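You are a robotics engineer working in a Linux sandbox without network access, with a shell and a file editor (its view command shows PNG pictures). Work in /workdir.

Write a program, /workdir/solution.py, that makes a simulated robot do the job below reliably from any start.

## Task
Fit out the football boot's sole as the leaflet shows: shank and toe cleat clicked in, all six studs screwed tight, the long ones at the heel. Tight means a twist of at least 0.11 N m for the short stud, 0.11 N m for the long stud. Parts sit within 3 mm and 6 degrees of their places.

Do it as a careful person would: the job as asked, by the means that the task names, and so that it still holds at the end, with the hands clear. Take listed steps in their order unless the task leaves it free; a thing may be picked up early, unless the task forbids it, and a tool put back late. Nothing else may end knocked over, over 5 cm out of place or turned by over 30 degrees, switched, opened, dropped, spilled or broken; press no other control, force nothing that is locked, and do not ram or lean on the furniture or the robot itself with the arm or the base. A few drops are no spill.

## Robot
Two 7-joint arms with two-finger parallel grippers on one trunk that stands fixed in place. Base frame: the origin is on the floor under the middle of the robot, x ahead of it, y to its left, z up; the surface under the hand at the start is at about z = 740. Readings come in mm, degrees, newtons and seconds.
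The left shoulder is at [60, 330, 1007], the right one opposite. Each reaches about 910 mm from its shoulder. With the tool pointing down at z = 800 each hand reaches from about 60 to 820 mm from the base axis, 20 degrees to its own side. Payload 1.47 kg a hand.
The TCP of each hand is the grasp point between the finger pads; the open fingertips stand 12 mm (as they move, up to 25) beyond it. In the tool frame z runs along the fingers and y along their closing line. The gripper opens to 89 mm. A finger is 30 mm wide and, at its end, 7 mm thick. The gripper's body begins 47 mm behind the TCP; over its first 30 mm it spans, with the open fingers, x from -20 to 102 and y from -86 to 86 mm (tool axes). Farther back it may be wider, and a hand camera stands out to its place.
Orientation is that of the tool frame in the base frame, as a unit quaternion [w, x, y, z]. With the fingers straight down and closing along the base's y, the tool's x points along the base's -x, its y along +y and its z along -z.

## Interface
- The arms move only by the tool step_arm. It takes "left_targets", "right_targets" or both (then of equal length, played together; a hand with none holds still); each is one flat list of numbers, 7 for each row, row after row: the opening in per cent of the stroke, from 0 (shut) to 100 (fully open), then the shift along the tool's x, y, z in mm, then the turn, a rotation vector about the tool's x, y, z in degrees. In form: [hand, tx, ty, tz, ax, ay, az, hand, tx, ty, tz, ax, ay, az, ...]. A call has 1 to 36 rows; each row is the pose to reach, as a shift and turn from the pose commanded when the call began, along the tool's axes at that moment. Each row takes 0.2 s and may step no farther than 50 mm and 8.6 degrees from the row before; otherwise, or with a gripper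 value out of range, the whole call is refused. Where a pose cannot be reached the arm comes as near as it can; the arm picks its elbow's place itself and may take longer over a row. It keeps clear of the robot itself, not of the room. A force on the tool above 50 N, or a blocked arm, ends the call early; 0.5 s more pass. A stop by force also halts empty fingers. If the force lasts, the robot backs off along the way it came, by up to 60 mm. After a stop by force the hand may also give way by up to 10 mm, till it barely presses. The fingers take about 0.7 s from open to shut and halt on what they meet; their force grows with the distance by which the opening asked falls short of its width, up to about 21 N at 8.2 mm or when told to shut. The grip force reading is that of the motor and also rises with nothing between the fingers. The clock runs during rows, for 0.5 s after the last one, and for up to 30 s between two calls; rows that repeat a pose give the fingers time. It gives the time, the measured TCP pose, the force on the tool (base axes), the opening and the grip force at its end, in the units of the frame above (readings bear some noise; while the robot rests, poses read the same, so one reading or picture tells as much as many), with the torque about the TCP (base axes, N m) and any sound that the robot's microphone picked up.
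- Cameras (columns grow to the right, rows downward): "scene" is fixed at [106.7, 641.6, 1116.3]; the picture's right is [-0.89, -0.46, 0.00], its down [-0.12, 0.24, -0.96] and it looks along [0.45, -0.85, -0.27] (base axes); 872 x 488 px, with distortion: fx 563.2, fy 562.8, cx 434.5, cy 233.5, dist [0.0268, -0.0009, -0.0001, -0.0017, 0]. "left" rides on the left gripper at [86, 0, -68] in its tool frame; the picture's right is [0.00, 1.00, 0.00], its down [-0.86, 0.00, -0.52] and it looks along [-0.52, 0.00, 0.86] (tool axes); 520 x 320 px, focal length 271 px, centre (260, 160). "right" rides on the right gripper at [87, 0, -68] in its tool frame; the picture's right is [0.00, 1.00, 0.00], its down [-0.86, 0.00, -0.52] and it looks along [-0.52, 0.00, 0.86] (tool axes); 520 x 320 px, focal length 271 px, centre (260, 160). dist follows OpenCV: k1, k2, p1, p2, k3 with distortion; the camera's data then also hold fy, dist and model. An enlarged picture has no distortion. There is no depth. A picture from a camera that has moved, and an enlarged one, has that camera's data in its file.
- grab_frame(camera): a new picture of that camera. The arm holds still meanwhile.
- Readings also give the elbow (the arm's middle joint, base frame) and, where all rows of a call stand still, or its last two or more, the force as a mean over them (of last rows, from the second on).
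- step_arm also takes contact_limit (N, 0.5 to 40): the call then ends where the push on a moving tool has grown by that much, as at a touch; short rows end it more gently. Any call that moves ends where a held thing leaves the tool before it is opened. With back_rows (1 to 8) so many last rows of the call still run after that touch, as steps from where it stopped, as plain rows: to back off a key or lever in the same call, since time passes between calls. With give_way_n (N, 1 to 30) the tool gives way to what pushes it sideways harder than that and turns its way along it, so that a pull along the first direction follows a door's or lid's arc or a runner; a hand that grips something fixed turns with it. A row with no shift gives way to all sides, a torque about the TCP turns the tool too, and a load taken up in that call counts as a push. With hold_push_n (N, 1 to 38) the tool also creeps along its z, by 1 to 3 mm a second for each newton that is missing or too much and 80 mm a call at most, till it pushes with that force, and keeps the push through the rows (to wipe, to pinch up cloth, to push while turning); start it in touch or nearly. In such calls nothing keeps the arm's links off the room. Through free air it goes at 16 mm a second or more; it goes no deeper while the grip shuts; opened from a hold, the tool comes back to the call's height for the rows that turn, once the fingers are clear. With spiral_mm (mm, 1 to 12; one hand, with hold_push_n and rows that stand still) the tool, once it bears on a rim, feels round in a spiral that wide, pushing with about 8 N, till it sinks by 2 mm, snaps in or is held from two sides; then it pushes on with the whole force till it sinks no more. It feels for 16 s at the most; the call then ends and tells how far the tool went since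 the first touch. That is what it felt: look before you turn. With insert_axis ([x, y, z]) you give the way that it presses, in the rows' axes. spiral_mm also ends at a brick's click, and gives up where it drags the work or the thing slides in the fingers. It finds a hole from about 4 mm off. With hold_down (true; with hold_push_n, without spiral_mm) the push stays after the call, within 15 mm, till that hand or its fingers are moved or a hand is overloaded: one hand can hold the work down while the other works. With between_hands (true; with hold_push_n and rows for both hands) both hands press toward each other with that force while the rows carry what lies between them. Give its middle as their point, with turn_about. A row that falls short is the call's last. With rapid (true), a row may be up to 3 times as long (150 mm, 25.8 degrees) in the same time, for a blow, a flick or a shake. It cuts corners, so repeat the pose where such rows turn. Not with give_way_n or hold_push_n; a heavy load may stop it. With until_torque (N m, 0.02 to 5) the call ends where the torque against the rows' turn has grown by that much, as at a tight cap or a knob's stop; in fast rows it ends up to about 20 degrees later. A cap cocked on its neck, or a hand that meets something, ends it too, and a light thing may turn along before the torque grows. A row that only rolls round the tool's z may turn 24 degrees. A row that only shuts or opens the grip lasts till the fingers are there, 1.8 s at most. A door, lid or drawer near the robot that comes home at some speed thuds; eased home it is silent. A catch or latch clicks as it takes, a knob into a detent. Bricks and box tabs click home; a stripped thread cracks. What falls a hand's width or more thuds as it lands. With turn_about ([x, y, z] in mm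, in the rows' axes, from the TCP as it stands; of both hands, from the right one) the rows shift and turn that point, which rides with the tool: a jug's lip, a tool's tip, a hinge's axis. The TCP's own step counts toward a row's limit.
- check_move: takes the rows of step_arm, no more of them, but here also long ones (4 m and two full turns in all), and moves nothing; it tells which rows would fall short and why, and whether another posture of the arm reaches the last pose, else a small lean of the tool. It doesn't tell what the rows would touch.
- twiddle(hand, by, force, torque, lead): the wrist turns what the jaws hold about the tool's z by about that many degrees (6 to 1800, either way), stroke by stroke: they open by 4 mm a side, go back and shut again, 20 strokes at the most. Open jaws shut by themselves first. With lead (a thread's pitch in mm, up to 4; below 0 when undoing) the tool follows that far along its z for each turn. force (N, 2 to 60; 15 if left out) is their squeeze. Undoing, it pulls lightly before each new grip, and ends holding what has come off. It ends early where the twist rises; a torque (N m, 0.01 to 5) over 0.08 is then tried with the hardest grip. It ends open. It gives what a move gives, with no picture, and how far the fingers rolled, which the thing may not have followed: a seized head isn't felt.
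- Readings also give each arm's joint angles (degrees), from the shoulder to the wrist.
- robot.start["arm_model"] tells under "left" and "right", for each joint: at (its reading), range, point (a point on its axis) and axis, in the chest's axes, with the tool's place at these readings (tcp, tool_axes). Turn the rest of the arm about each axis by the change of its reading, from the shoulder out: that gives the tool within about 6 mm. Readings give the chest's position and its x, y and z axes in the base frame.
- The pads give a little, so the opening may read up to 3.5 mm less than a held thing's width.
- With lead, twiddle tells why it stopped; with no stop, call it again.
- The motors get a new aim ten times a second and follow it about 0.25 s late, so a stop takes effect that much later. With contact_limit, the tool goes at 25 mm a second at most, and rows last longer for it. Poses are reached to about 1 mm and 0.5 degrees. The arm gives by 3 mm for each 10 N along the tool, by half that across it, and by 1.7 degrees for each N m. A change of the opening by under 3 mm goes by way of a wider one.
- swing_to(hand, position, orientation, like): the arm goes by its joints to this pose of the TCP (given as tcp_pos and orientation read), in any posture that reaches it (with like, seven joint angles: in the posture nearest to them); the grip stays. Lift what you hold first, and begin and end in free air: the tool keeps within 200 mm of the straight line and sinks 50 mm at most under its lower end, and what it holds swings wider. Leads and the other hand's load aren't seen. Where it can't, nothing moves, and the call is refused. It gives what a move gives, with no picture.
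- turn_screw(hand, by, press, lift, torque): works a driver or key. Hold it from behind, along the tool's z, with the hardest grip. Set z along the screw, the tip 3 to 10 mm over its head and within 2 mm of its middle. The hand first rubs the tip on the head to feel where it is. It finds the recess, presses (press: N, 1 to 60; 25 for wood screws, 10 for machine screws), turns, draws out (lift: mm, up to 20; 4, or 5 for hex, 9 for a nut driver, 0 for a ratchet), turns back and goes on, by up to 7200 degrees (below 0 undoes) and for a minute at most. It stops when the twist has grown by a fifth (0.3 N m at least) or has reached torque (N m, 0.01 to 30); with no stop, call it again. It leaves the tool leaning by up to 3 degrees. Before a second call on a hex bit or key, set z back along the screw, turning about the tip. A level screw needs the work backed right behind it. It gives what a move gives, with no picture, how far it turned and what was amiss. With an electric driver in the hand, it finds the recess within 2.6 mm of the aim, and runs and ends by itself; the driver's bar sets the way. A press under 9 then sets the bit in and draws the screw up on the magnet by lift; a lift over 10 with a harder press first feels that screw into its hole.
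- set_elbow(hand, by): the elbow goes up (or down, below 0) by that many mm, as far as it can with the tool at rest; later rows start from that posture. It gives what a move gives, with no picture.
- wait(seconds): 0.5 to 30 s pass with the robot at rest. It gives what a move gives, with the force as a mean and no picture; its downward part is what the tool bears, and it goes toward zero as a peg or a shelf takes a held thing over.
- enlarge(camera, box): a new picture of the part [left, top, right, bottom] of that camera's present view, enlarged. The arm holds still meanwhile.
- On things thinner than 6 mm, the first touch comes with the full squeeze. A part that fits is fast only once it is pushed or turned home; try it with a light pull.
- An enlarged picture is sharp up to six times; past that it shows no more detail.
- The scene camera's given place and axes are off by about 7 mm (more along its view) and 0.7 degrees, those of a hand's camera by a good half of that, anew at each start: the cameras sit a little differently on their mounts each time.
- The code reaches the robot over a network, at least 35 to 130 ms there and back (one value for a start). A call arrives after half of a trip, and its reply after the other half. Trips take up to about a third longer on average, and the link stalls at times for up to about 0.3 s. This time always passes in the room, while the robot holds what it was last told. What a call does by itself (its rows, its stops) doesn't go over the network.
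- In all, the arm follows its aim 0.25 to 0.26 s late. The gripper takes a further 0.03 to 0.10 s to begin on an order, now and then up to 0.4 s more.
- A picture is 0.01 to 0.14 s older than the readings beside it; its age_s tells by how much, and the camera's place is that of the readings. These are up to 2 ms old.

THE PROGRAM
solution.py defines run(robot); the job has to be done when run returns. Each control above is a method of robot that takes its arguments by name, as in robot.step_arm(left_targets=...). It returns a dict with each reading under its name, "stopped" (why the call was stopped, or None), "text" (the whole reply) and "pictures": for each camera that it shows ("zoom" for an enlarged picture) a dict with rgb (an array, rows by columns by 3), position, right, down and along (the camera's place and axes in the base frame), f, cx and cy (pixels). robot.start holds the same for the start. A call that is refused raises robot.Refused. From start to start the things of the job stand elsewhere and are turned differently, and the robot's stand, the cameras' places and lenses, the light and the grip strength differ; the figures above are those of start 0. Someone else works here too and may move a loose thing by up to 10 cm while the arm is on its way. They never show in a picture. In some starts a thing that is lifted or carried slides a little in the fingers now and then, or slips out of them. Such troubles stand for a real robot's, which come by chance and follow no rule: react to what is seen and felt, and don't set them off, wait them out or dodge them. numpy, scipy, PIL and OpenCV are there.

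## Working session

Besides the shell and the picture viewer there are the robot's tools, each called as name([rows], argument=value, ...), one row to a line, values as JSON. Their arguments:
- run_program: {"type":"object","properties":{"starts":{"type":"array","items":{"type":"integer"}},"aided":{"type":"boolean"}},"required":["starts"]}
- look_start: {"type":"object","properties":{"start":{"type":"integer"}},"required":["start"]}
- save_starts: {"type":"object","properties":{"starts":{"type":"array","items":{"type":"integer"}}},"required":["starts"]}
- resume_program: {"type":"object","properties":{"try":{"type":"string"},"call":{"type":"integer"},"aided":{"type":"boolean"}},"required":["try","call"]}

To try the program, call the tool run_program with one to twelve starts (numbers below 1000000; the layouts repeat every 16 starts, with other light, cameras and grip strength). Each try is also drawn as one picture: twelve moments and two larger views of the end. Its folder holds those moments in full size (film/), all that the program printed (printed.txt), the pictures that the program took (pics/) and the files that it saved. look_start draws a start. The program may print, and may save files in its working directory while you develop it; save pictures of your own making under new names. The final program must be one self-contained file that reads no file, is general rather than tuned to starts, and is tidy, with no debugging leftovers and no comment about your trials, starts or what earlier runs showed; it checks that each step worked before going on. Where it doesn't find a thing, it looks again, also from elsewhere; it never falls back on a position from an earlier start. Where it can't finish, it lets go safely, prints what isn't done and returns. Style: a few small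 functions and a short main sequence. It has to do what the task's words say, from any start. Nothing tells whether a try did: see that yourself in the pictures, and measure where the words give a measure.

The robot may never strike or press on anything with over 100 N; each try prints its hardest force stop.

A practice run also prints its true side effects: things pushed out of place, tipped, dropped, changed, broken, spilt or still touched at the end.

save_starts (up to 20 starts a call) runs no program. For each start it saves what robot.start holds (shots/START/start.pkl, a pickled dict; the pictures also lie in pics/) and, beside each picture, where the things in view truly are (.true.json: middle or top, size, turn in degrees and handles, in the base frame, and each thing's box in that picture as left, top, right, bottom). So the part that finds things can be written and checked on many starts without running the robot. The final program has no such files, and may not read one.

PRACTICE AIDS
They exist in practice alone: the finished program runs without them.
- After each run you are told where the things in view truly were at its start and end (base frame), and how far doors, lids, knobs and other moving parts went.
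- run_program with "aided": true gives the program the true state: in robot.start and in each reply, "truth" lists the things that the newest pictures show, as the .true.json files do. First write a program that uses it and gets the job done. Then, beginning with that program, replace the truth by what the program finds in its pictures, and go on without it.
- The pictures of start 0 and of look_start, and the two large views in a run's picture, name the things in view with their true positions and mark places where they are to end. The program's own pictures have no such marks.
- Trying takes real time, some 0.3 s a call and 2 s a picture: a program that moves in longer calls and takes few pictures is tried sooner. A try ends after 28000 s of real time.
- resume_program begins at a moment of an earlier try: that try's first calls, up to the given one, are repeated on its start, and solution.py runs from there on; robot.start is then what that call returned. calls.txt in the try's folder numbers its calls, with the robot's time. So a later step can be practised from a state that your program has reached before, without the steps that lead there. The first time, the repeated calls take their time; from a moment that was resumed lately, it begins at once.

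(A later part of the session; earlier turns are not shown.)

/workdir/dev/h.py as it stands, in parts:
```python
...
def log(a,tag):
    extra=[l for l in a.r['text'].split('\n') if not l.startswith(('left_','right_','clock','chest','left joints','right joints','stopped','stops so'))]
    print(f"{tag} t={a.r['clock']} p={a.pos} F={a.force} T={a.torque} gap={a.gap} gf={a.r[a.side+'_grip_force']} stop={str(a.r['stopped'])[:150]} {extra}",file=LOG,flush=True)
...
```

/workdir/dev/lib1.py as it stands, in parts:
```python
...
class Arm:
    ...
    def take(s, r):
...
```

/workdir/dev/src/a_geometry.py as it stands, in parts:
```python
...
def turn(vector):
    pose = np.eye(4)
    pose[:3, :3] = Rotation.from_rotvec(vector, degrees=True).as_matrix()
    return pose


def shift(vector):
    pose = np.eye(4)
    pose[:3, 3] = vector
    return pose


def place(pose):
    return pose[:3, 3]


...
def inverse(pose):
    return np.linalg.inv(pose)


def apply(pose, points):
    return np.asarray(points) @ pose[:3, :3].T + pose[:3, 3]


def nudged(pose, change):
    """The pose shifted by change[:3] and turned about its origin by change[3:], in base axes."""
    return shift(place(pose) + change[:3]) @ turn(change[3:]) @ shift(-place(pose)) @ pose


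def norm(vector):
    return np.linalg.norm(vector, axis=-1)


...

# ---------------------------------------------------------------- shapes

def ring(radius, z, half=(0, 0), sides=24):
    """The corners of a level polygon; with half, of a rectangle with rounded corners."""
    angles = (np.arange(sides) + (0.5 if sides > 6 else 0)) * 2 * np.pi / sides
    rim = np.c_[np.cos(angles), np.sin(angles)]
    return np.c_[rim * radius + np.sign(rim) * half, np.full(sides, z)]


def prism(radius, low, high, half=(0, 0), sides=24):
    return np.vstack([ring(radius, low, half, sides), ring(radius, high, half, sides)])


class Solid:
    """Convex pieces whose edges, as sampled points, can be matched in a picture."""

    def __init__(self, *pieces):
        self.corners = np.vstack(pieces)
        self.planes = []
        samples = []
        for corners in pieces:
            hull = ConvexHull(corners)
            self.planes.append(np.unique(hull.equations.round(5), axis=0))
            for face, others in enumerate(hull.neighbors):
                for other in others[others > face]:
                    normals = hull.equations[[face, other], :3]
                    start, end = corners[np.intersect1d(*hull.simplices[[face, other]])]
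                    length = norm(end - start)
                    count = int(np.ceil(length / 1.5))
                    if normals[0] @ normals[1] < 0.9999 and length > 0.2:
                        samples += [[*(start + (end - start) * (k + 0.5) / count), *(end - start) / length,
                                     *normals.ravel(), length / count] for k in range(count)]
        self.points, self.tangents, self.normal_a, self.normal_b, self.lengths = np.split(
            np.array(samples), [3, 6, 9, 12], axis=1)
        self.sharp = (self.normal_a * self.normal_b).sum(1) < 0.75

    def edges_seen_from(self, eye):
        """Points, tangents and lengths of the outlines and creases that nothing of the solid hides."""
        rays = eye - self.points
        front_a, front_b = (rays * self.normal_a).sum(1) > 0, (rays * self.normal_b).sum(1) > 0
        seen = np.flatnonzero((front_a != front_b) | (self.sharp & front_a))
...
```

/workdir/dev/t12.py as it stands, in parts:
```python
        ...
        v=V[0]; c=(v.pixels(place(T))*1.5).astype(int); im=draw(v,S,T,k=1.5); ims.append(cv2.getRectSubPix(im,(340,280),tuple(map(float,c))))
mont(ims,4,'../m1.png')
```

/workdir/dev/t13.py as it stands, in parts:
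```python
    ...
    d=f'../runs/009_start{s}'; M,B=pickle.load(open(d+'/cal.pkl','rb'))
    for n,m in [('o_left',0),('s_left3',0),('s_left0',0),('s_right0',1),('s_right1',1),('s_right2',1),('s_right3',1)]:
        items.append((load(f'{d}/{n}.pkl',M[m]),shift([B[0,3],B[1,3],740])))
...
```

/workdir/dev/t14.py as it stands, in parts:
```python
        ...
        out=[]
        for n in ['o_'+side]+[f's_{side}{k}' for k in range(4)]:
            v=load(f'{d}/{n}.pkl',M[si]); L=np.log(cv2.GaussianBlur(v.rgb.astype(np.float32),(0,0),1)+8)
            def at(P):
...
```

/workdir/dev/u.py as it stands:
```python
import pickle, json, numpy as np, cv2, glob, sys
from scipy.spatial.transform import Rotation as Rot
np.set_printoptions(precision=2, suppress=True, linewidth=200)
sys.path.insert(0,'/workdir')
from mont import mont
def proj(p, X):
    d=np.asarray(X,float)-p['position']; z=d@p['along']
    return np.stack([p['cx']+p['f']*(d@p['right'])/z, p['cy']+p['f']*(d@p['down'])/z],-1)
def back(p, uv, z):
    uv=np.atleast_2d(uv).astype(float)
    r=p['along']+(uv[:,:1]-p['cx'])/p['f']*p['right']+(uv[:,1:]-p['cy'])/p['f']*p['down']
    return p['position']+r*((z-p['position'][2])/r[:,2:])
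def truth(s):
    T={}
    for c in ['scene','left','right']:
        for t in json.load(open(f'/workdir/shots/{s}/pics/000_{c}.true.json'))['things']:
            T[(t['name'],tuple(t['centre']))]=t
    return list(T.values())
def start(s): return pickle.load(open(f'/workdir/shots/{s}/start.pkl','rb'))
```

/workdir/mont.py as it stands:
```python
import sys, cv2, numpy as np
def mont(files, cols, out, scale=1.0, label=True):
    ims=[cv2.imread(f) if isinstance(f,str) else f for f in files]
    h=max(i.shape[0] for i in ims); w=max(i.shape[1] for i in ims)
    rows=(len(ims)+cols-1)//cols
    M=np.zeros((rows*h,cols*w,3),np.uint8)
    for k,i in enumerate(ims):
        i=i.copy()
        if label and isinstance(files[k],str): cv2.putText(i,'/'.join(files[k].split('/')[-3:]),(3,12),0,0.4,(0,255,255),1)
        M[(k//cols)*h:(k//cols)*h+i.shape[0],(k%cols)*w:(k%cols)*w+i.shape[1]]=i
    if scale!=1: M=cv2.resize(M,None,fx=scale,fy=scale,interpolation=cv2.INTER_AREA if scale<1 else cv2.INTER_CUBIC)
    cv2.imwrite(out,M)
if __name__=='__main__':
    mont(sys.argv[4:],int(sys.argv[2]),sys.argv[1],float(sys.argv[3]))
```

View /workdir/m1.png

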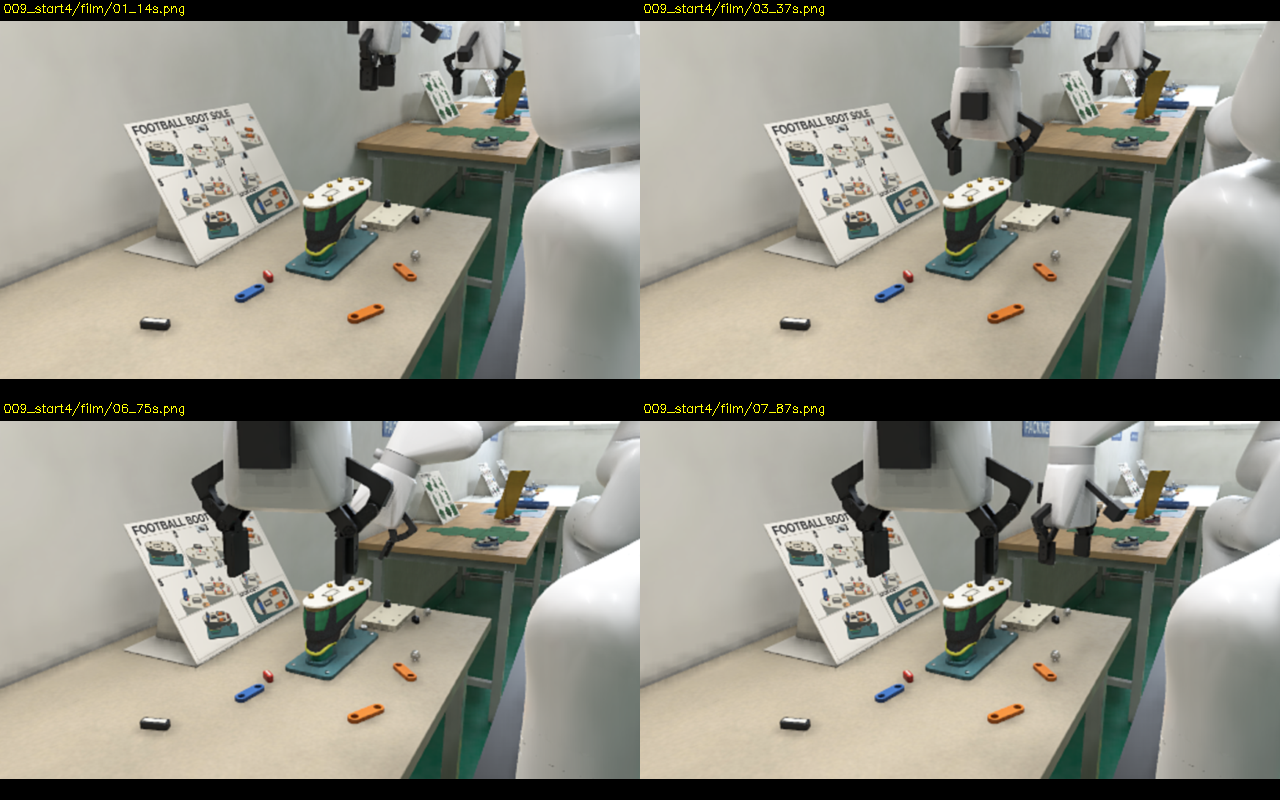

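```bash
cd /workdir/dev; python3 - <<'E'
s=open('src/a_geometry.py').read()
a,b=s.split('# ---------------------------------------------------------------- shapes')
a+='''# ---------------------------------------------------------------- shapes

def ring(radius, z, half=(0, 0), sides=24):
    """The corners of a level polygon; with half, of a rectangle with rounded corners."""
    angles = (np.arange(sides) + (0.5 if sides > 6 else 0)) * 2 * np.pi / sides
    rim = np.c_[np.cos(angles), np.sin(angles)]
    return np.c_[rim * radius + np.sign(rim) * half, np.full(sides, z)]


def prism(radius, low, high, half=(0, 0), sides=24):
    return np.vstack([ring(radius, low, half, sides), ring(radius, high, half, sides)])


def box(x, y, z):
    return np.array(list(itertools.product(x, y, z)), float)


def faces(corners):
    """The planes that bound the convex body with these corners."""
    return np.unique(ConvexHull(corners).equations.round(5), axis=0)


def outside(planes, points):
    """How far each point is out of a convex body (below 0 inside it)."""
    return (points @ planes[:, :-1].T + planes[:, -1]).max(-1)


def crosses(planes, points, eye):
    """Whether the line from each point to the eye passes through a convex body."""
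    before = points @ planes[:, :3].T + planes[:, 3]
    closing = before - (planes[:, :3] @ eye + planes[:, 3]) + 1e-12
    enter = np.where(closing > 0, before / closing, 0).max(-1, initial=0)
    leave = np.where(closing < 0, before / closing, 1).min(-1, initial=1)
    return enter < leave


def edge_samples(corners):
    """Rows of point, tangent, the two faces' normals and length, along a convex body's edges."""
    hull = ConvexHull(corners)
    for face, others in enumerate(hull.neighbors):
        for other in others[others > face]:
            normals = hull.equations[[face, other], :3]
            start, end = corners[np.intersect1d(*hull.simplices[[face, other]])]
            length = norm(end - start)
            count = int(np.ceil(length / 2))
            if normals[0] @ normals[1] < 0.9999 and length > 0.2:
                for share in (np.arange(count) + 0.5) / count:
                    yield [*(start + (end - start) * share), *(end - start) / length, *normals.ravel(), length / count]


class Solid:
    """Convex pieces whose edges can be matched in a picture."""

    def __init__(self, *pieces):
        self.corners = np.vstack(pieces)
        self.planes = [faces(piece) for piece in pieces]
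        samples = np.array([row for piece in pieces for row in edge_samples(piece)])
        self.points, self.tangents, self.normal_a, self.normal_b, self.lengths = np.split(samples, [3, 6, 9, 12], 1)
        self.sharp = (self.normal_a * self.normal_b).sum(1) < 0.75

    def edges_seen_from(self, eye, covers=()):
        """Points, tangents and lengths of the outlines and creases that nothing hides."""
        rays = eye - self.points
        front_a, front_b = (rays * self.normal_a).sum(1) > 0, (rays * self.normal_b).sum(1) > 0
        seen = np.flatnonzero((front_a != front_b) | (self.sharp & front_a))
        for planes in [*self.planes, *covers]:
            seen = seen[~crosses(planes + [0, 0, 0, 0.1], self.points[seen], eye)]
        return self.points[seen], self.tangents[seen], self.lengths[seen, 0]


'''
open('src/a_geometry.py','w').write(a)
E
cat > src/b_models.py <<'E'
# ---------------------------------------------------------------- the parts

class Kind:
    """A sort of part. Its origin is the point to grip, with x along it and z up as it is fitted."""

    def __init__(self, name, colour, pieces, grip_height, tilts, period=180, clicks=False):
        self.name, self.colour, self.grip_height, self.period, self.clicks = name, colour, grip_height, period, clicks
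        self.solid = Solid(*[piece - Z * grip_height for piece in pieces])
        self.radius = norm(self.solid.corners).max()
        self.tilts = tilts
        self.screws = period == 60

    def resting(self, spot, yaw, tilt):
        """The pose in which it lies on this spot, rolled about its x by tilt."""
        roll = turn(X * tilt)
        return shift(spot - Z * apply(roll, self.solid.corners)[:, 2].min()) @ turn(Z * yaw) @ roll


def strap(spacing):
    holes = [prism(6.2, 7.3, 7.35) + X * side * spacing / 2 for side in (-1, 1)]
    return [prism(10.5, 0, 7.3, (spacing / 2 + 0.1, 0)), *holes]


def insert(length, width, height, stripe):
    return [prism(3.5, 0, height, (length / 2 - 3.5, width / 2 - 3.5)),
            box((4 - length / 2, length / 2 - 4), (-stripe / 2, stripe / 2), (height, height + 0.05))]


def stud(height, base):
    thread = [prism(2.3, z, z + 1.8, sides=12) for z in (0, 1.85, 3.7)]
    return [*thread, prism(9.7, 5.5, 13.4, sides=6), np.vstack([ring(base, 13.4), ring(5.3, height)])]


SHANK = Kind("shank", "black", insert(44, 15.6, 12, 8), 8.5, (0, 90, 180), clicks=True)
CLEAT = Kind("toe cleat", "red", insert(28, 11.8, 13.5, 4), 9, (0, 90, 180), clicks=True)
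RAIL = Kind("forefoot rail", "orange", strap(48), 4.5, (0, 90))
BRIDGE = Kind("heel bridge", "blue", strap(41), 4.5, (0, 90))
SHORT_STUD = Kind("short stud", "silver", stud(18.9, 8.3), 9.5, (0, 39, 90, 180), period=60)
LONG_STUD = Kind("long stud", "black", stud(22.8, 7.8), 9.5, (0, 39, 104.5, 180), period=60)
PITCH = 0.8
TIGHT = 0.15


# ---------------------------------------------------------------- the boot on its stand
# Its origin is on the table under the middle of the four forefoot posts, with y towards the heel.

TABLE = 740
SOLE = 133
POSTS = np.array([[-24.5, -24], [24.5, -24], [-24.5, 24], [24.5, 24], [-18.7, 107], [22.3, 107]]) @ [X, Y] + Z * 136
STUD_SET, STUD_HOME = 139.6, 135.3
OUTLINE = np.array([[-2, -76], [20, -69], [36, -48], [46, -10], [47, 20], [37, 120], [25, 143], [2, 151],
                    [-21, 143], [-33, 120], [-45, 15], [-45, -10], [-39, -48], [-24, -69]])
BOOT = np.array([[x, y, z] for x, y in OUTLINE for z in (0, SOLE)])
STAND = box((-48, 52), (-84, 166), (0, 8))
RACK = box((-70, 14), (-284, -124), (0, 16))
RACK_HOLES = box((-52, -4), (-250, -204, -158), (16,))
SCREWS = np.vstack([box((-28,), (-273, -135), (19,)), box((-34, 38), (-70, 152), (11,))])
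SUPPORTS = [STAND, RACK, *[box((-4, 4), (-4, 4), (-16, -6)) + hole for hole in RACK_HOLES], BOOT]
FIXTURES = [STAND, RACK, BOOT, *[prism(6, -136, 4, sides=8) + post for post in POSTS],
            *[prism(5, -11, 1, sides=8) + screw for screw in SCREWS]]
LEAFLET = np.vstack([box((0, 250), (-210, 210), (0,)), box((193,), (-210, 210), (265,))])

# What the leaflet shows, in its order: each part with the place of its underside and its turn.
STEPS = [(SHANK, [1.85, 63, SOLE], 90), (CLEAT, [-1.85, -56.3, SOLE], 0),
         (RAIL, [24.5, 0, SOLE], 90), (RAIL, [-24.5, 0, SOLE], 90), (BRIDGE, [1.8, 107, SOLE], 0),
         *[(SHORT_STUD, [x, y, STUD_HOME], 0) for x, y, _ in POSTS[:4]],
         *[(LONG_STUD, [x, y, STUD_HOME], 0) for x, y, _ in POSTS[4:]]]


# ---------------------------------------------------------------- the gripper, in its tool frame

CAMERA_MOUNT = shift([86.5, 0, -68]) @ turn(Y * -31.13) @ turn(Z * 90)
HOUSING = [((-20, 20), (-52, 52), (-77, -47)), ((-37, 37), (-52, 52), (-150, -77)), ((-62, -20), (-25, 25), (-115, -70)),
           ((65, 102), (-20, 20), (-95, -52)), ((37, 75), (-15, 15), (-140, -85)), ((-45, 45), (-45, 45), (-280, -150))]


def fingertip(gap):
    """How far the fingers reach beyond the TCP at this opening."""
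    return np.sqrt(55 ** 2 - (gap / 2 - 9) ** 2) - 29.9


def fingers(gap):
    """The ranges in x, y and z of the boxes that make up both fingers."""
    tip = fingertip(gap)
    return [((-width, width), (side * (gap / 2 + inner), side * (gap / 2 + outer)), (tip - high, tip - low))
            for side in (-1, 1)
            for width, inner, outer, low, high in ((15, 0, 7, 0, 50), (11, 7, 13, 8, 60), (15, 0, 42, 48, 100))]


def skin(boxes, step):
    """Points all over the faces of these boxes."""
    points = []
    for ranges in boxes:
        grid = box(*[np.linspace(low, high, int(abs(high - low) / step) + 2) for low, high in ranges])
        points.append(grid[np.isclose(grid[:, :, None], ranges).any((1, 2))])
    return np.vstack(points)


E
cat > src/c_view.py <<'E'
# ---------------------------------------------------------------- pictures

class View:
    """A hand camera's picture, with the tool's pose and the camera's mount at that moment."""

    def __init__(self, picture, tool, mount, gap):
        self.rgb, self.tool, self.mount = picture["rgb"], tool, mount
        self.focal, self.centre = picture["f"], np.array([picture["cx"], picture["cy"]])
        self.fingers = [apply(tool, box(*ranges)) for ranges in fingers(gap)]
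        self.covers = [faces(corners) for corners in self.fingers]
        self.light = cv2.GaussianBlur(np.log(self.rgb.astype(np.float32) + 8), (0, 0), 1.0)
        self.tint = self.light[..., [0, 2]] - self.light[..., [1]]
        self.fields = {}

    @property
    def camera(self):
        return self.tool @ self.mount

    def pixels(self, points):
        local = apply(inverse(self.camera), points)
        return self.centre + self.focal * local[..., :2] / np.maximum(local[..., 2:], 1)

    def on_level(self, pixels, z):
        """Where the rays through these pixels meet the level z."""
        camera = self.camera
        rays = (np.asarray(pixels) - self.centre) / self.focal @ camera[:3, :2].T + camera[:3, 2]
        return place(camera) + rays * (z - camera[2, 3]) / np.minimum(rays[..., 2:], -1e-3)

    def pixels_per_mm(self, point):
        return self.focal / apply(inverse(self.camera), point)[2]

    def sample(self, image, points):
        """An image's values where these points appear; 0 for those out of view."""
        columns, rows = np.moveaxis(self.pixels(points), -1, 0)
        return map_coordinates(image, [rows, columns], order=0)

    def silhouette(self, bodies):
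        mask = np.zeros(self.rgb.shape[:2], np.uint8)
        for corners in bodies:
            cv2.fillConvexPoly(mask, cv2.convexHull(self.pixels(corners).round().astype(np.int32)), 1)
        return mask > 0

    def slopes(self):
        """Per pixel and colour, the gradient as a complex number, with changes of tint stressed."""
        light = self.light + 1.5 * (self.light - self.light.mean(2, keepdims=True))
        return np.gradient(light, axis=1) + 1j * np.gradient(light, axis=0)

    def edge_field(self, blur):
        """Per pixel, the direction of the edge as a doubled angle, and its strength up to 1."""
        blur = round(max(blur, 0.6) * 4) / 4
        if blur not in self.fields:
            slopes = self.slopes()
            strongest = cv2.dilate((abs(slopes) ** 2).mean(2), np.ones((5, 5)))
            field = (slopes ** 2).mean(2) / (strongest + 0.012 ** 2)
            self.fields[blur] = smoothed(field, blur) * np.float32(np.hypot(1, blur / 1.3))
        return self.fields[blur]


def smoothed(field, blur):
    return cv2.GaussianBlur(field.real, (0, 0), blur) + 1j * cv2.GaussianBlur(field.imag, (0, 0), blur)


def visible_edges(solid, pose, view):
    return solid.edges_seen_from(apply(inverse(pose), place(view.camera)), [planes @ pose for planes in view.covers])


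def template(edges, pose, view):
    """The edges' pixels, and weights that sum the edge field there to a score from 0 to 1."""
    points, tangents, lengths = edges
    pixels = view.pixels(apply(pose, points))
    along = (view.pixels(apply(pose, points + tangents)) - pixels) @ [1, 1j]
    weights = -np.conj(along ** 2) / (abs(along) + 1e-9) * lengths
    return pixels, weights / (abs(weights).sum() + 10 * view.pixels_per_mm(place(pose)))


def search(solid, poses, view, offsets):
    """Score and pose of the best match among these offsets, for each of these poses."""
    field = view.edge_field(0.6 * view.pixels_per_mm(place(poses[0])))
    height, width = field.shape
    field = np.pad(field, ((height, height), (width, width))).ravel()
    for pose in poses:
        pixels, weights = template(visible_edges(solid, pose, view), pose, view)
        moves = view.pixels(place(pose) + offsets) - view.pixels(place(pose))
        starts, steps = (np.rint(array).astype(int) @ [1, 3 * width] for array in (pixels + [width, height], moves))
        scores = (field.take(starts + steps[:, None], mode="clip") @ weights.astype(np.complex64)).real
        yield scores.max(), shift(offsets[scores.argmax()]) @ pose


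def refine(solid, pose, view, freedoms):
    """Score and pose of the best match nearby; each freedom is one step of shift and turn."""
    for blur in (0.5, 0.2):
        edges = visible_edges(solid, pose, view)
        field = view.edge_field(blur * view.pixels_per_mm(place(pose)))

        def misfit(amounts):
            pixels, weights = template(edges, nudged(pose, amounts @ freedoms), view)
            return -(map_coordinates(field, pixels.T[::-1], order=1) @ weights).real

        simplex = np.vstack([np.zeros(len(freedoms)), np.eye(len(freedoms)) * blur * 1.5])
        best = minimize(misfit, simplex[0], method="Nelder-Mead",
                        options={"initial_simplex": simplex, "xatol": 0.03, "fatol": 2e-3})
        pose = nudged(pose, best.x @ freedoms)
    return -best.fun, pose


def grid(span, first=X, second=Y):
    """Offsets up to span in the plane of two directions, 1 mm apart."""
    steps = box(range(-span, span + 1), range(-span, span + 1), (0,))
    return steps[norm(steps) <= span, :2] @ [first, second]


E
cat > v.py <<'E'
from u import *
import glob as _g, time
for _f in sorted(_g.glob('/workdir/dev/src/*.py')): exec(compile(open(_f).read(),_f,'exec'))
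M0=CAMERA_MOUNT
def load(f,mount=None,gap=89):
    d=pickle.load(open(f,'rb')); T=np.eye(4); T[:3,:3]=d['R']; T[:3,3]=d['pos']
    return View(d['zoom'],T,M0 if mount is None else mount,d.get('gap',gap))
def draw(view,solid,pose,im=None,col=(0,255,0),k=1):
    if im is None: im=cv2.resize(view.rgb[...,::-1],None,fx=k,fy=k,interpolation=cv2.INTER_CUBIC)
    P,T,L=visible_edges(solid,pose,view)
    a=(view.pixels(apply(pose,P-T*L[:,None]/4))+.5)*k-.5; b=(view.pixels(apply(pose,P+T*L[:,None]/4))+.5)*k-.5
    for p,q in zip(a,b): cv2.line(im,tuple((p*16).astype(int)),tuple((q*16).astype(int)),col,1,cv2.LINE_AA,4)
    return im
def dataset(s):
    d=f'/workdir/runs/009_start{s}'; M,B=pickle.load(open(d+'/cal.pkl','rb')); T=pickle.load(open(d+'/truth.pkl','rb'))
    return d,M,B@shift(-Z*136),T['things']
E
cat > t15.py <<'E'
from v import *
def peaks(view):
    s=view.slopes(); s=s/np.sqrt(abs(s)**2+0.05**2).mean(2,keepdims=True)
    en=cv2.GaussianBlur((abs(s)**2).mean(2),(0,0),4); an=abs(smoothed((s**2).mean(2),4))
    return en-an
ims=[]
for s,ns in ((3,['s_right0','s_right1','s_right2','s_right3']),(13,['s_right1','s_right2']),(15,['s_right0','s_right1']),(14,['s_left0'])):
    d,M,B,T=dataset(s)
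    for n in ns:
        v=load(f'{d}/{n}.pkl',M['right' in n]); p=peaks(v)
        im=cv2.resize(v.rgb[...,::-1],None,fx=1,fy=1)
        m=v.silhouette([*v.fingers,apply(B,BOOT)])
        cv2.drawContours(im,cv2.findContours(m.astype(np.uint8),cv2.RETR_LIST,cv2.CHAIN_APPROX_NONE)[0],-1,(255,0,255))
        for q in v.pixels(apply(B,np.vstack([SCREWS,RACK_HOLES]))): cv2.circle(im,tuple(q.round().astype(int)),1,(0,255,0),-1)
        for r,c in np.argwhere((p==cv2.dilate(p,np.ones((15,15))))&(p>.08)&~m):
            cv2.circle(im,(c,r),10,(0,0,255)); cv2.putText(im,'%d'%(p[r,c]*100),(c+10,r),0,.35,(0,0,255))
        ims.append(im)
mont(ims,3,'../m1.png')
E
python3 t15.py
```

```text
(no output)
```

View /workdir/m1.png

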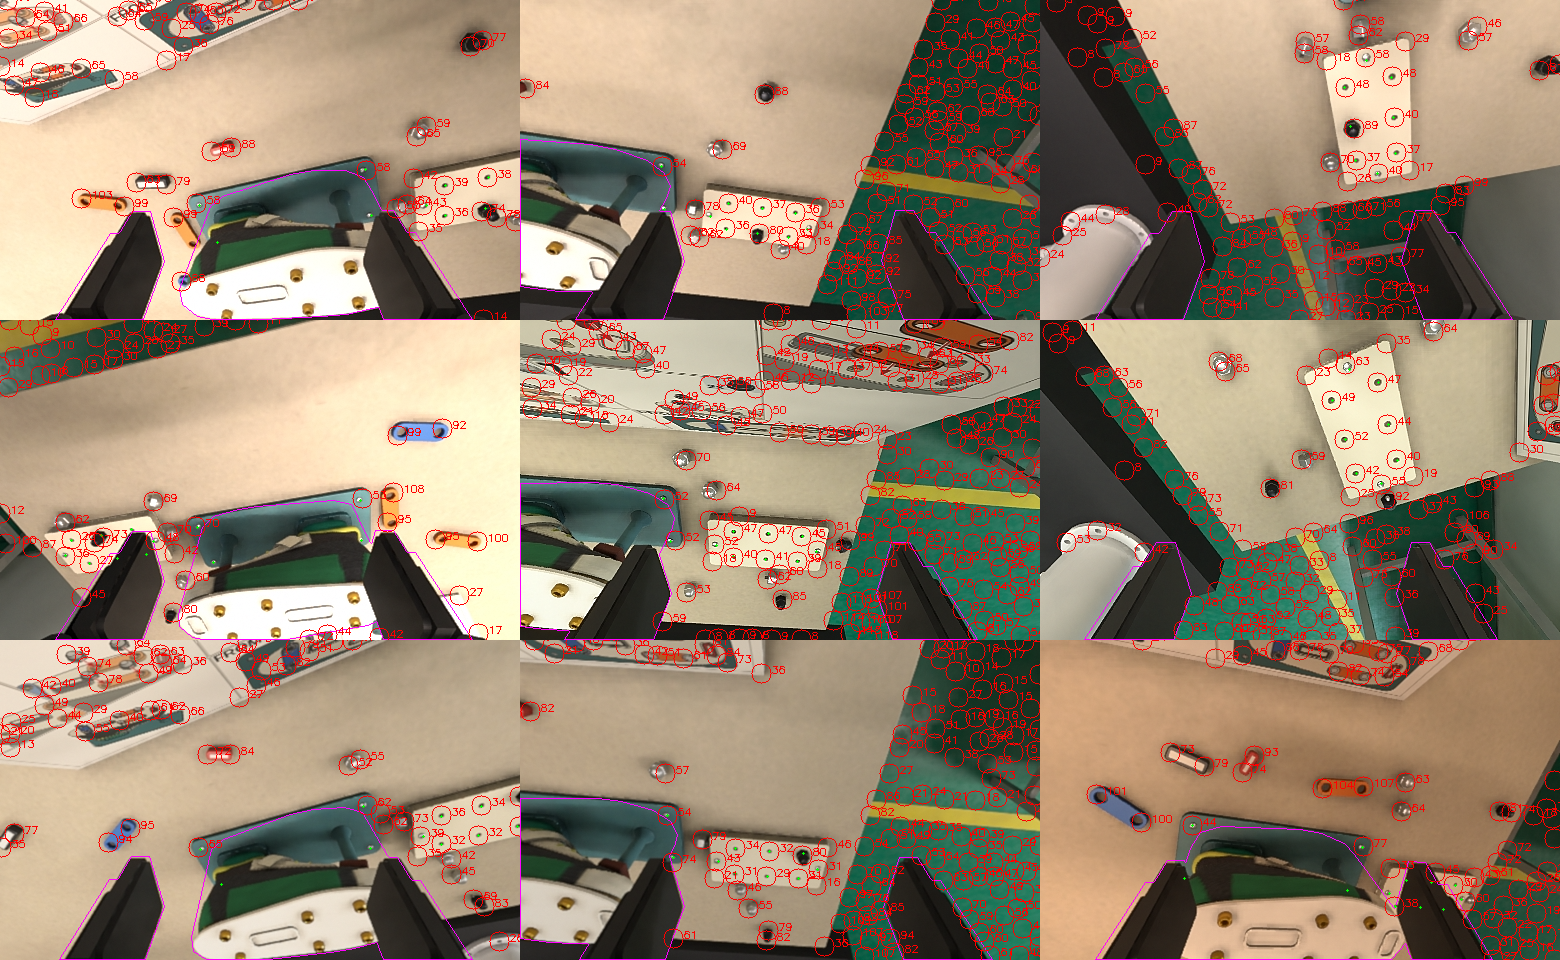

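```bash
cd /workdir/dev; cat > src/d_spots.py <<'E'
def colours(view, table_tint):
    """Masks of the pixels that have each colour, judged against the table's own tint."""
    red, blue = np.moveaxis(view.tint - table_tint, -1, 0)
    light = view.light.mean(2)
    table = np.hypot(red, blue) < 0.045
    dark = light < np.percentile(light, 75) - 1.05
    grey = (abs(red + 0.03) < 0.17) & (abs(blue - 0.08) < 0.2)
    return {"table": table & ~dark, "black": grey & dark, "silver": grey & ~dark,
            "orange": (red > 0.22) & (blue < -0.2), "red": (red > 0.3) & (blue > -0.15),
            "blue": (red < -0.22) & (blue > 0.36)}


def share(mask, size):
    return cv2.blur(mask.astype(np.float32), (size, size))


def corner_peaks(view, allowed, sg=5.5):
    """The pixels around which edges run in all directions, as they do on a small part, clearest first."""
    slopes = view.slopes()
    squares = slopes ** 2 / np.sqrt(abs(slopes) ** 2 + 0.04 ** 2).mean(2, keepdims=True) ** 2
    strength = (cv2.GaussianBlur(abs(squares).mean(2), (0, 0), sg) - abs(smoothed(squares.mean(2), sg)))
    rows, columns = np.nonzero((strength == cv2.dilate(strength, np.ones((11, 11)))) & (strength > 0.15) & allowed)
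    return np.c_[columns, rows,strength[rows, columns]][np.argsort(-strength[rows, columns])]
E
cat > t16.py <<'E'
from v import *
for sg in (4,5.5,7):
  tp={};fp=[];ims=[];miss=0
  for s in (3,4,5,7,12,13,14,15):
    d,M,B,T=dataset(s); T=[t for t in T if t['name']!='leaflet']; C=np.array([t['centre'] for t in T]); seen=[[] for t in T]
    for si,side in enumerate(['left','right']):
        v=load(f'{d}/o_{side}.pkl',M[si]); G=apply(B,box((-100,-80,80,100),range(-100,200,10),(0,)))
        tint=[np.median(v.sample(v.tint[...,k],G)) for k in (0,1)]
        for n in [f's_{side}{k}' for k in range(4)]:
            v=load(f'{d}/{n}.pkl',M[si]); c=colours(v,tint)
            hid=v.silhouette([*v.fingers,apply(B,BOOT)]); fix=v.silhouette([apply(B,STAND),apply(B,RACK)])
            smooth=cv2.morphologyEx(c['table'].astype(np.uint8),cv2.MORPH_OPEN,np.ones((7,7)))>0
            ground=share((smooth|fix)&~hid,51)
            col=share(c['black']|c['silver']|c['orange']|c['red']|c['blue'],9)
            al=(share(hid,9)==0)&(ground>.35)&(col>.7)
            P=corner_peaks(v,al,sg); im=v.rgb[...,::-1].copy(); im[smooth]=im[smooth]//2+np.uint8([0,60,0])
            for x,y,p in P:
                e=norm(v.pixels(C)-[x,y])/[v.pixels_per_mm(k) for k in C]-[max(t['size'])/2+4 for t in T]
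                w=apply(inverse(B),v.on_level([x,y],748))
                if e.min()<0: seen[e.argmin()].append(p)
                elif abs(w[0])<300 and -420<w[1]<500: fp.append(p); cv2.circle(im,(int(x),int(y)),10,(0,0,255)); cv2.putText(im,'%d'%(p*100),(int(x)+10,int(y)),0,.35,(0,0,255))
            if s in (13,14) and n in('s_left0','s_left1','s_right0','s_right1','s_right2') : ims.append(im)
    for t,x in zip(T,seen): tp.setdefault(t['name']+str(t['tilt']>5),[]).append(sorted(x+[0,0])[-2:])
  print(sg,'fp',len(fp),[int((np.array(fp)>t).sum()) for t in (.2,.25,.3,.35,.4,.45,.5)])
  for k,x in tp.items(): print('  ',k,np.sort(np.array(x)[:,1])[:4],np.sort(np.array(x)[:,0])[:4])
  if sg==5.5: mont(ims[:9],3,'../m1.png')
E
python3 t16.py
```

```text
4 fp 544 [520, 482, 445, 379, 285, 222, 179]
   forefoot railFalse [0. 0. 0. 0.] [0. 0. 0. 0.]
   heel bridgeFalse [0.   0.   0.99 1.  ] [0.   0.   0.   0.96]
   arch shankFalse [0.   0.   0.83 0.83] [0.   0.   0.68 0.74]
   toe cleatFalse [0.   0.   0.   0.91] [0.   0.   0.   0.65]
   short studTrue [0.   0.   0.76 0.83] [0.   0.   0.69 0.79]
   short studFalse [0. 0. 0. 0.] [0. 0. 0. 0.]
   long studFalse [0. 0. 0. 0.] [0. 0. 0. 0.]
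   long studTrue [0.   0.   0.88 0.93] [0.   0.   0.82 0.85]
   new roughing drumFalse [0.   0.   0.69] [0.   0.   0.68]
   red scrap trayFalse [0.   0.69 0.89 0.89] [0.   0.53 0.66 0.72]
5.5 fp 406 [376, 284, 221, 174, 132, 96, 71]
   forefoot railFalse [0. 0. 0. 0.] [0. 0. 0. 0.]
   heel bridgeFalse [0.   0.   0.91 0.92] [0.   0.   0.   0.91]
   arch shankFalse [0.   0.   0.68 0.72] [0.   0.   0.46 0.62]
   toe cleatFalse [0.   0.   0.   0.71] [0.   0.   0.   0.44]
   short studTrue [0.   0.   0.67 0.77] [0.   0.   0.61 0.73]
   short studFalse [0. 0. 0. 0.] [0. 0. 0. 0.]
   long studFalse [0. 0. 0. 0.] [0. 0. 0. 0.]
   long studTrue [0.   0.   0.71 0.82] [0.   0.   0.   0.73]
   new roughing drumFalse [0.   0.   0.61] [0.   0.   0.59]
   red scrap trayFalse [0.   0.52 0.83 0.84] [0.   0.41 0.59 0.63]
7 fp 300 [221, 180, 143, 102, 71, 50, 37]
   forefoot railFalse [0. 0. 0. 0.] [0. 0. 0. 0.]
   heel bridgeFalse [0.   0.   0.   0.74] [0.   0.   0.   0.73]
   arch shankFalse [0.   0.   0.51 0.57] [0.   0.   0.33 0.45]
   toe cleatFalse [0.   0.   0.   0.55] [0.   0.   0.   0.49]
   short studTrue [0.   0.48 0.58 0.69] [0.   0.   0.54 0.64]
   short studFalse [0. 0. 0. 0.] [0. 0. 0. 0.]
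   long studFalse [0. 0. 0. 0.] [0. 0. 0. 0.]
   long studTrue [0.   0.   0.58 0.71] [0.   0.   0.   0.51]
   new roughing drumFalse [0.   0.   0.51] [0.   0.   0.49]
   red scrap trayFalse [0.   0.48 0.7  0.72] [0.   0.38 0.53 0.54]
```

View /workdir/m1.png

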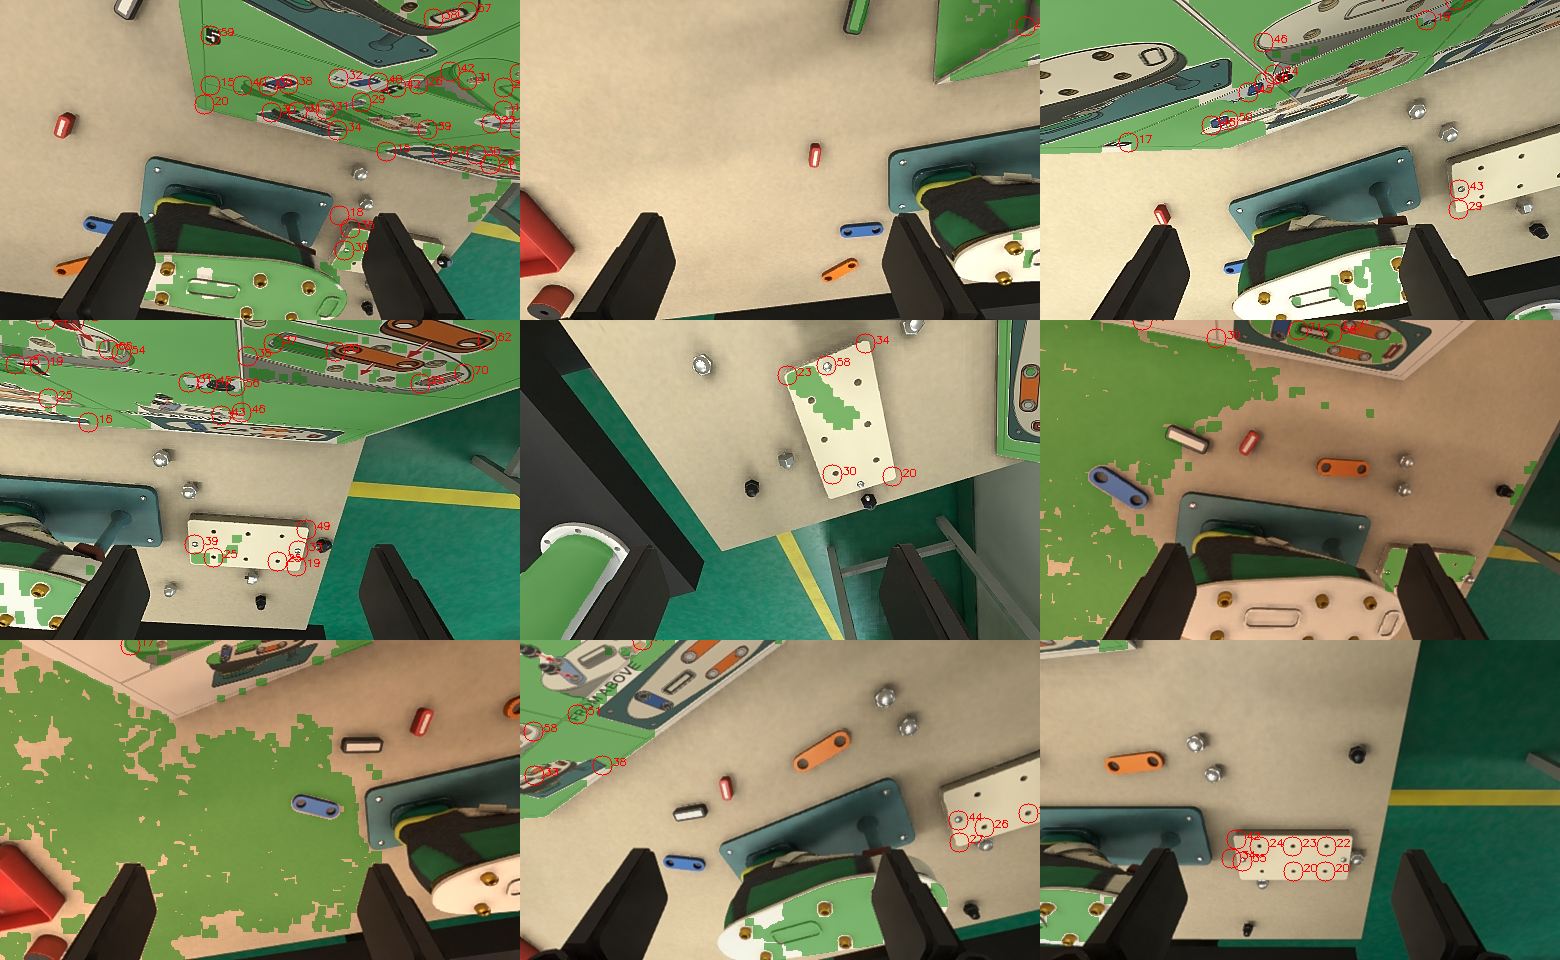

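```bash
cd /workdir/dev; python3 - <<'E'
s=open('t16.py').read()
s=s.replace("tint=[np.median(v.sample(v.tint[...,k],G)) for k in (0,1)]","tint=np.median(v.tint[v.silhouette([apply(B,box((-130,110),(-120,300),(0,)))])&~v.silhouette([*v.fingers,apply(B,BOOT),apply(B,STAND)])],0)")
s=s.replace("T=[t for t in T if t['name']!='leaflet']","T=[t for t in T if t['name'].split()[-1] in ('rail','bridge','shank','cleat','stud')]")
open('t16.py','w').write(s)
E
python3 t16.py
```

```text
4 fp 489 [463, 428, 390, 339, 244, 174, 132]
   forefoot railFalse [1.02 1.04 1.05 1.06] [1.02 1.02 1.03 1.04]
   heel bridgeFalse [1.   1.   1.01 1.02] [0.98 0.99 1.   1.02]
   arch shankFalse [0.78 0.85 0.85 0.87] [0.75 0.8  0.84 0.84]
   toe cleatFalse [0.91 0.92 0.96 0.98] [0.88 0.91 0.92 0.92]
   short studTrue [0.78 0.82 0.83 0.84] [0.74 0.76 0.8  0.8 ]
   short studFalse [0.61 0.63 0.64 0.65] [0.59 0.62 0.64 0.64]
   long studFalse [0.83 0.86 0.87 0.89] [0.77 0.82 0.85 0.86]
   long studTrue [0.88 0.89 0.93 1.04] [0.85 0.87 0.9  0.96]
5.5 fp 408 [382, 284, 209, 148, 107, 73, 49]
   forefoot railFalse [0.92 0.92 0.95 0.96] [0.79 0.88 0.91 0.92]
   heel bridgeFalse [0.91 0.91 0.92 0.94] [0.89 0.91 0.91 0.91]
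   arch shankFalse [0.73 0.74 0.77 0.78] [0.62 0.71 0.72 0.73]
   toe cleatFalse [0.76 0.76 0.78 0.82] [0.69 0.69 0.71 0.72]
   short studTrue [0.72 0.72 0.77 0.8 ] [0.65 0.67 0.73 0.77]
   short studFalse [0.5  0.55 0.55 0.55] [0.49 0.49 0.5  0.52]
   long studFalse [0.76 0.77 0.78 0.79] [0.64 0.68 0.7  0.71]
   long studTrue [0.77 0.77 0.83 0.85] [0.72 0.76 0.81 0.82]
7 fp 312 [229, 168, 132, 90, 53, 32, 20]
   forefoot railFalse [0.74 0.76 0.8  0.81] [0.58 0.73 0.75 0.76]
   heel bridgeFalse [0.74 0.78 0.81 0.81] [0.73 0.76 0.76 0.77]
   arch shankFalse [0.58 0.63 0.64 0.66] [0.45 0.57 0.59 0.6 ]
   toe cleatFalse [0.56 0.6  0.64 0.65] [0.5  0.5  0.55 0.55]
   short studTrue [0.59 0.63 0.69 0.71] [0.54 0.58 0.64 0.71]
   short studFalse [0.42 0.45 0.47 0.47] [0.41 0.42 0.42 0.43]
   long studFalse [0.65 0.65 0.68 0.68] [0.55 0.58 0.59 0.6 ]
   long studTrue [0.64 0.73 0.74 0.86] [0.59 0.64 0.71 0.75]
```

View /workdir/m1.png

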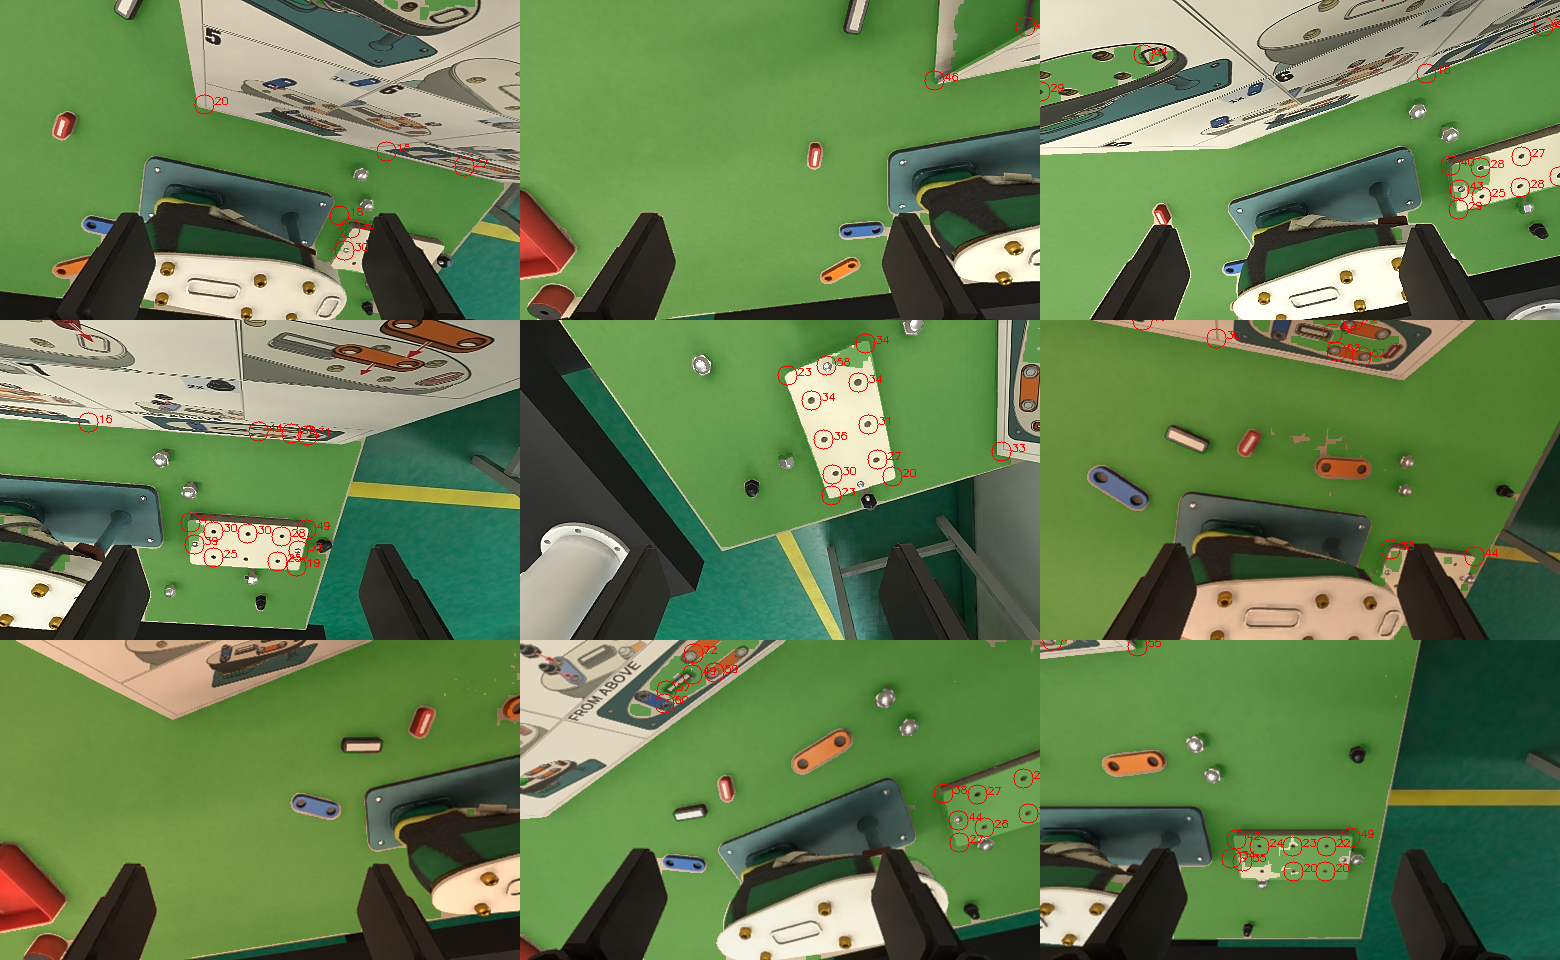

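```bash
cd /workdir/dev; cat > t17.py <<'E'
from v import *
KINDS=[SHANK,CLEAT,RAIL,BRIDGE,SHORT_STUD,LONG_STUD]
LEVEL=np.eye(6)[[0,1,5]]*[1,1,1,1,1,4]
def hyps(kind,spot):
    for tilt in kind.tilts:
        period=kind.period if tilt%180==0 or not kind.screws and len(kind.tilts)==2 else 360
        for yaw in np.linspace(0,period,int(period*kind.radius/90),endpoint=False):
            yield kind.resting(spot,yaw,tilt)
ims=[]
rng=np.random.default_rng(0)
for s in map(int,sys.argv[1:]):
    d,M,B,T=dataset(s)
    for f in sorted(glob.glob(d+'/p_right*_?.json')):
        t=json.load(open(f)); v=load(f.replace('.json','.pkl'),M[1])
        if t['tilt']<5 and '_1.' in f: continue
        t0=time.time(); out=[]
        spot=np.array([*t['centre'][:2],750. if t['foot_top_z'][0]>745 else 740.])+[*rng.uniform(-7,7,2),0]
        for kind in (SHORT_STUD,LONG_STUD,SHANK):
            found=sorted(search(kind.solid,list(hyps(kind,spot)),v,grid(14)),key=lambda x:-x[0])
            R=sorted([refine(kind.solid,p,v,LEVEL) for _,p in found[:6]],key=lambda x:-x[0])
            alt=[sc for sc,p in R if p[:3,2]@R[0][1][:3,2]<.9]
            out.append((R[0][0],kind,R[0][1],alt[:1]))
        sc,kind,P,alt=max(out,key=lambda x:x[0])
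        print(s,t['name'][:5],'t%d'%t['tilt'],'->',kind.name[:5],'t%d'%np.degrees(np.arccos(P[2,2])),np.array([o[0] for o in out]),np.array(alt),(place(P)-t['centre'])[:2],'%.1fs'%(time.time()-t0))
        if t['tilt']>5 or sc<.36: im=draw(v,kind.solid,P,k=1.2); ims.append(cv2.getRectSubPix(im,(190,190),tuple(map(float,v.pixels(t['centre'])*1.2))))
mont(ims,8,'../m1.png')
E
python3 t17.py 3 4 5 12 13 15
```

```text
3 short t90 -> long  t39 [0.27 0.28 0.18] [0.25] [ 2.3  -6.02] 1.1s
3 short t90 -> short t179 [0.32 0.25 0.2 ] [0.25] [2.63 4.96] 1.0s
3 short t0 -> short t0 [0.39 0.39 0.31] [0.38] [-1.06 -0.33] 1.0s
3 short t90 -> long  t104 [0.24 0.24 0.24] [0.22] [ 2.44 15.08] 1.0s
3 short t90 -> shank t89 [0.23 0.24 0.35] [] [13.62 -0.28] 1.1s
3 short t0 -> short t0 [0.4  0.4  0.18] [0.4] [-1.03 -0.06] 1.0s
3 long  t0 -> short t0 [0.43 0.37 0.17] [0.4] [-0.66  0.25] 1.0s
3 long  t0 -> long  t0 [0.43 0.5  0.23] [0.42] [-0.86  0.42] 1.1s
4 short t0 -> short t0 [0.44 0.39 0.16] [] [-0.39 -0.65] 1.1s
4 short t0 -> short t0 [0.39 0.39 0.2 ] [0.36] [-0.58  0.52] 1.0s
4 short t90 -> shank t89 [0.25 0.24 0.28] [0.23] [-15.18  12.29] 1.1s
4 short t90 -> shank t89 [0.19 0.17 0.31] [0.28] [-6.49 -0.26] 1.1s/workdir/dev/t17.py:24: RuntimeWarning: invalid value encountered in arccos
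  print(s,t['name'][:5],'t%d'%t['tilt'],'->',kind.name[:5],'t%d'%np.degrees(np.arccos(P[2,2])),np.array([o[0] for o in out]),np.array(alt),(place(P)-t['centre'])[:2],'%.1fs'%(time.time()-t0))
Traceback (most recent call last):
  File "/workdir/dev/t17.py", line 24, in <module>
    print(s,t['name'][:5],'t%d'%t['tilt'],'->',kind.name[:5],'t%d'%np.degrees(np.arccos(P[2,2])),np.array([o[0] for o in out]),np.array(alt),(place(P)-t['centre'])[:2],'%.1fs'%(time.time()-t0))
                                                             ~~~~~^~~~~~~~~~~~~~~~~~~~~~~~~~~~~~
ValueError: cannot convert float NaN to integer
```

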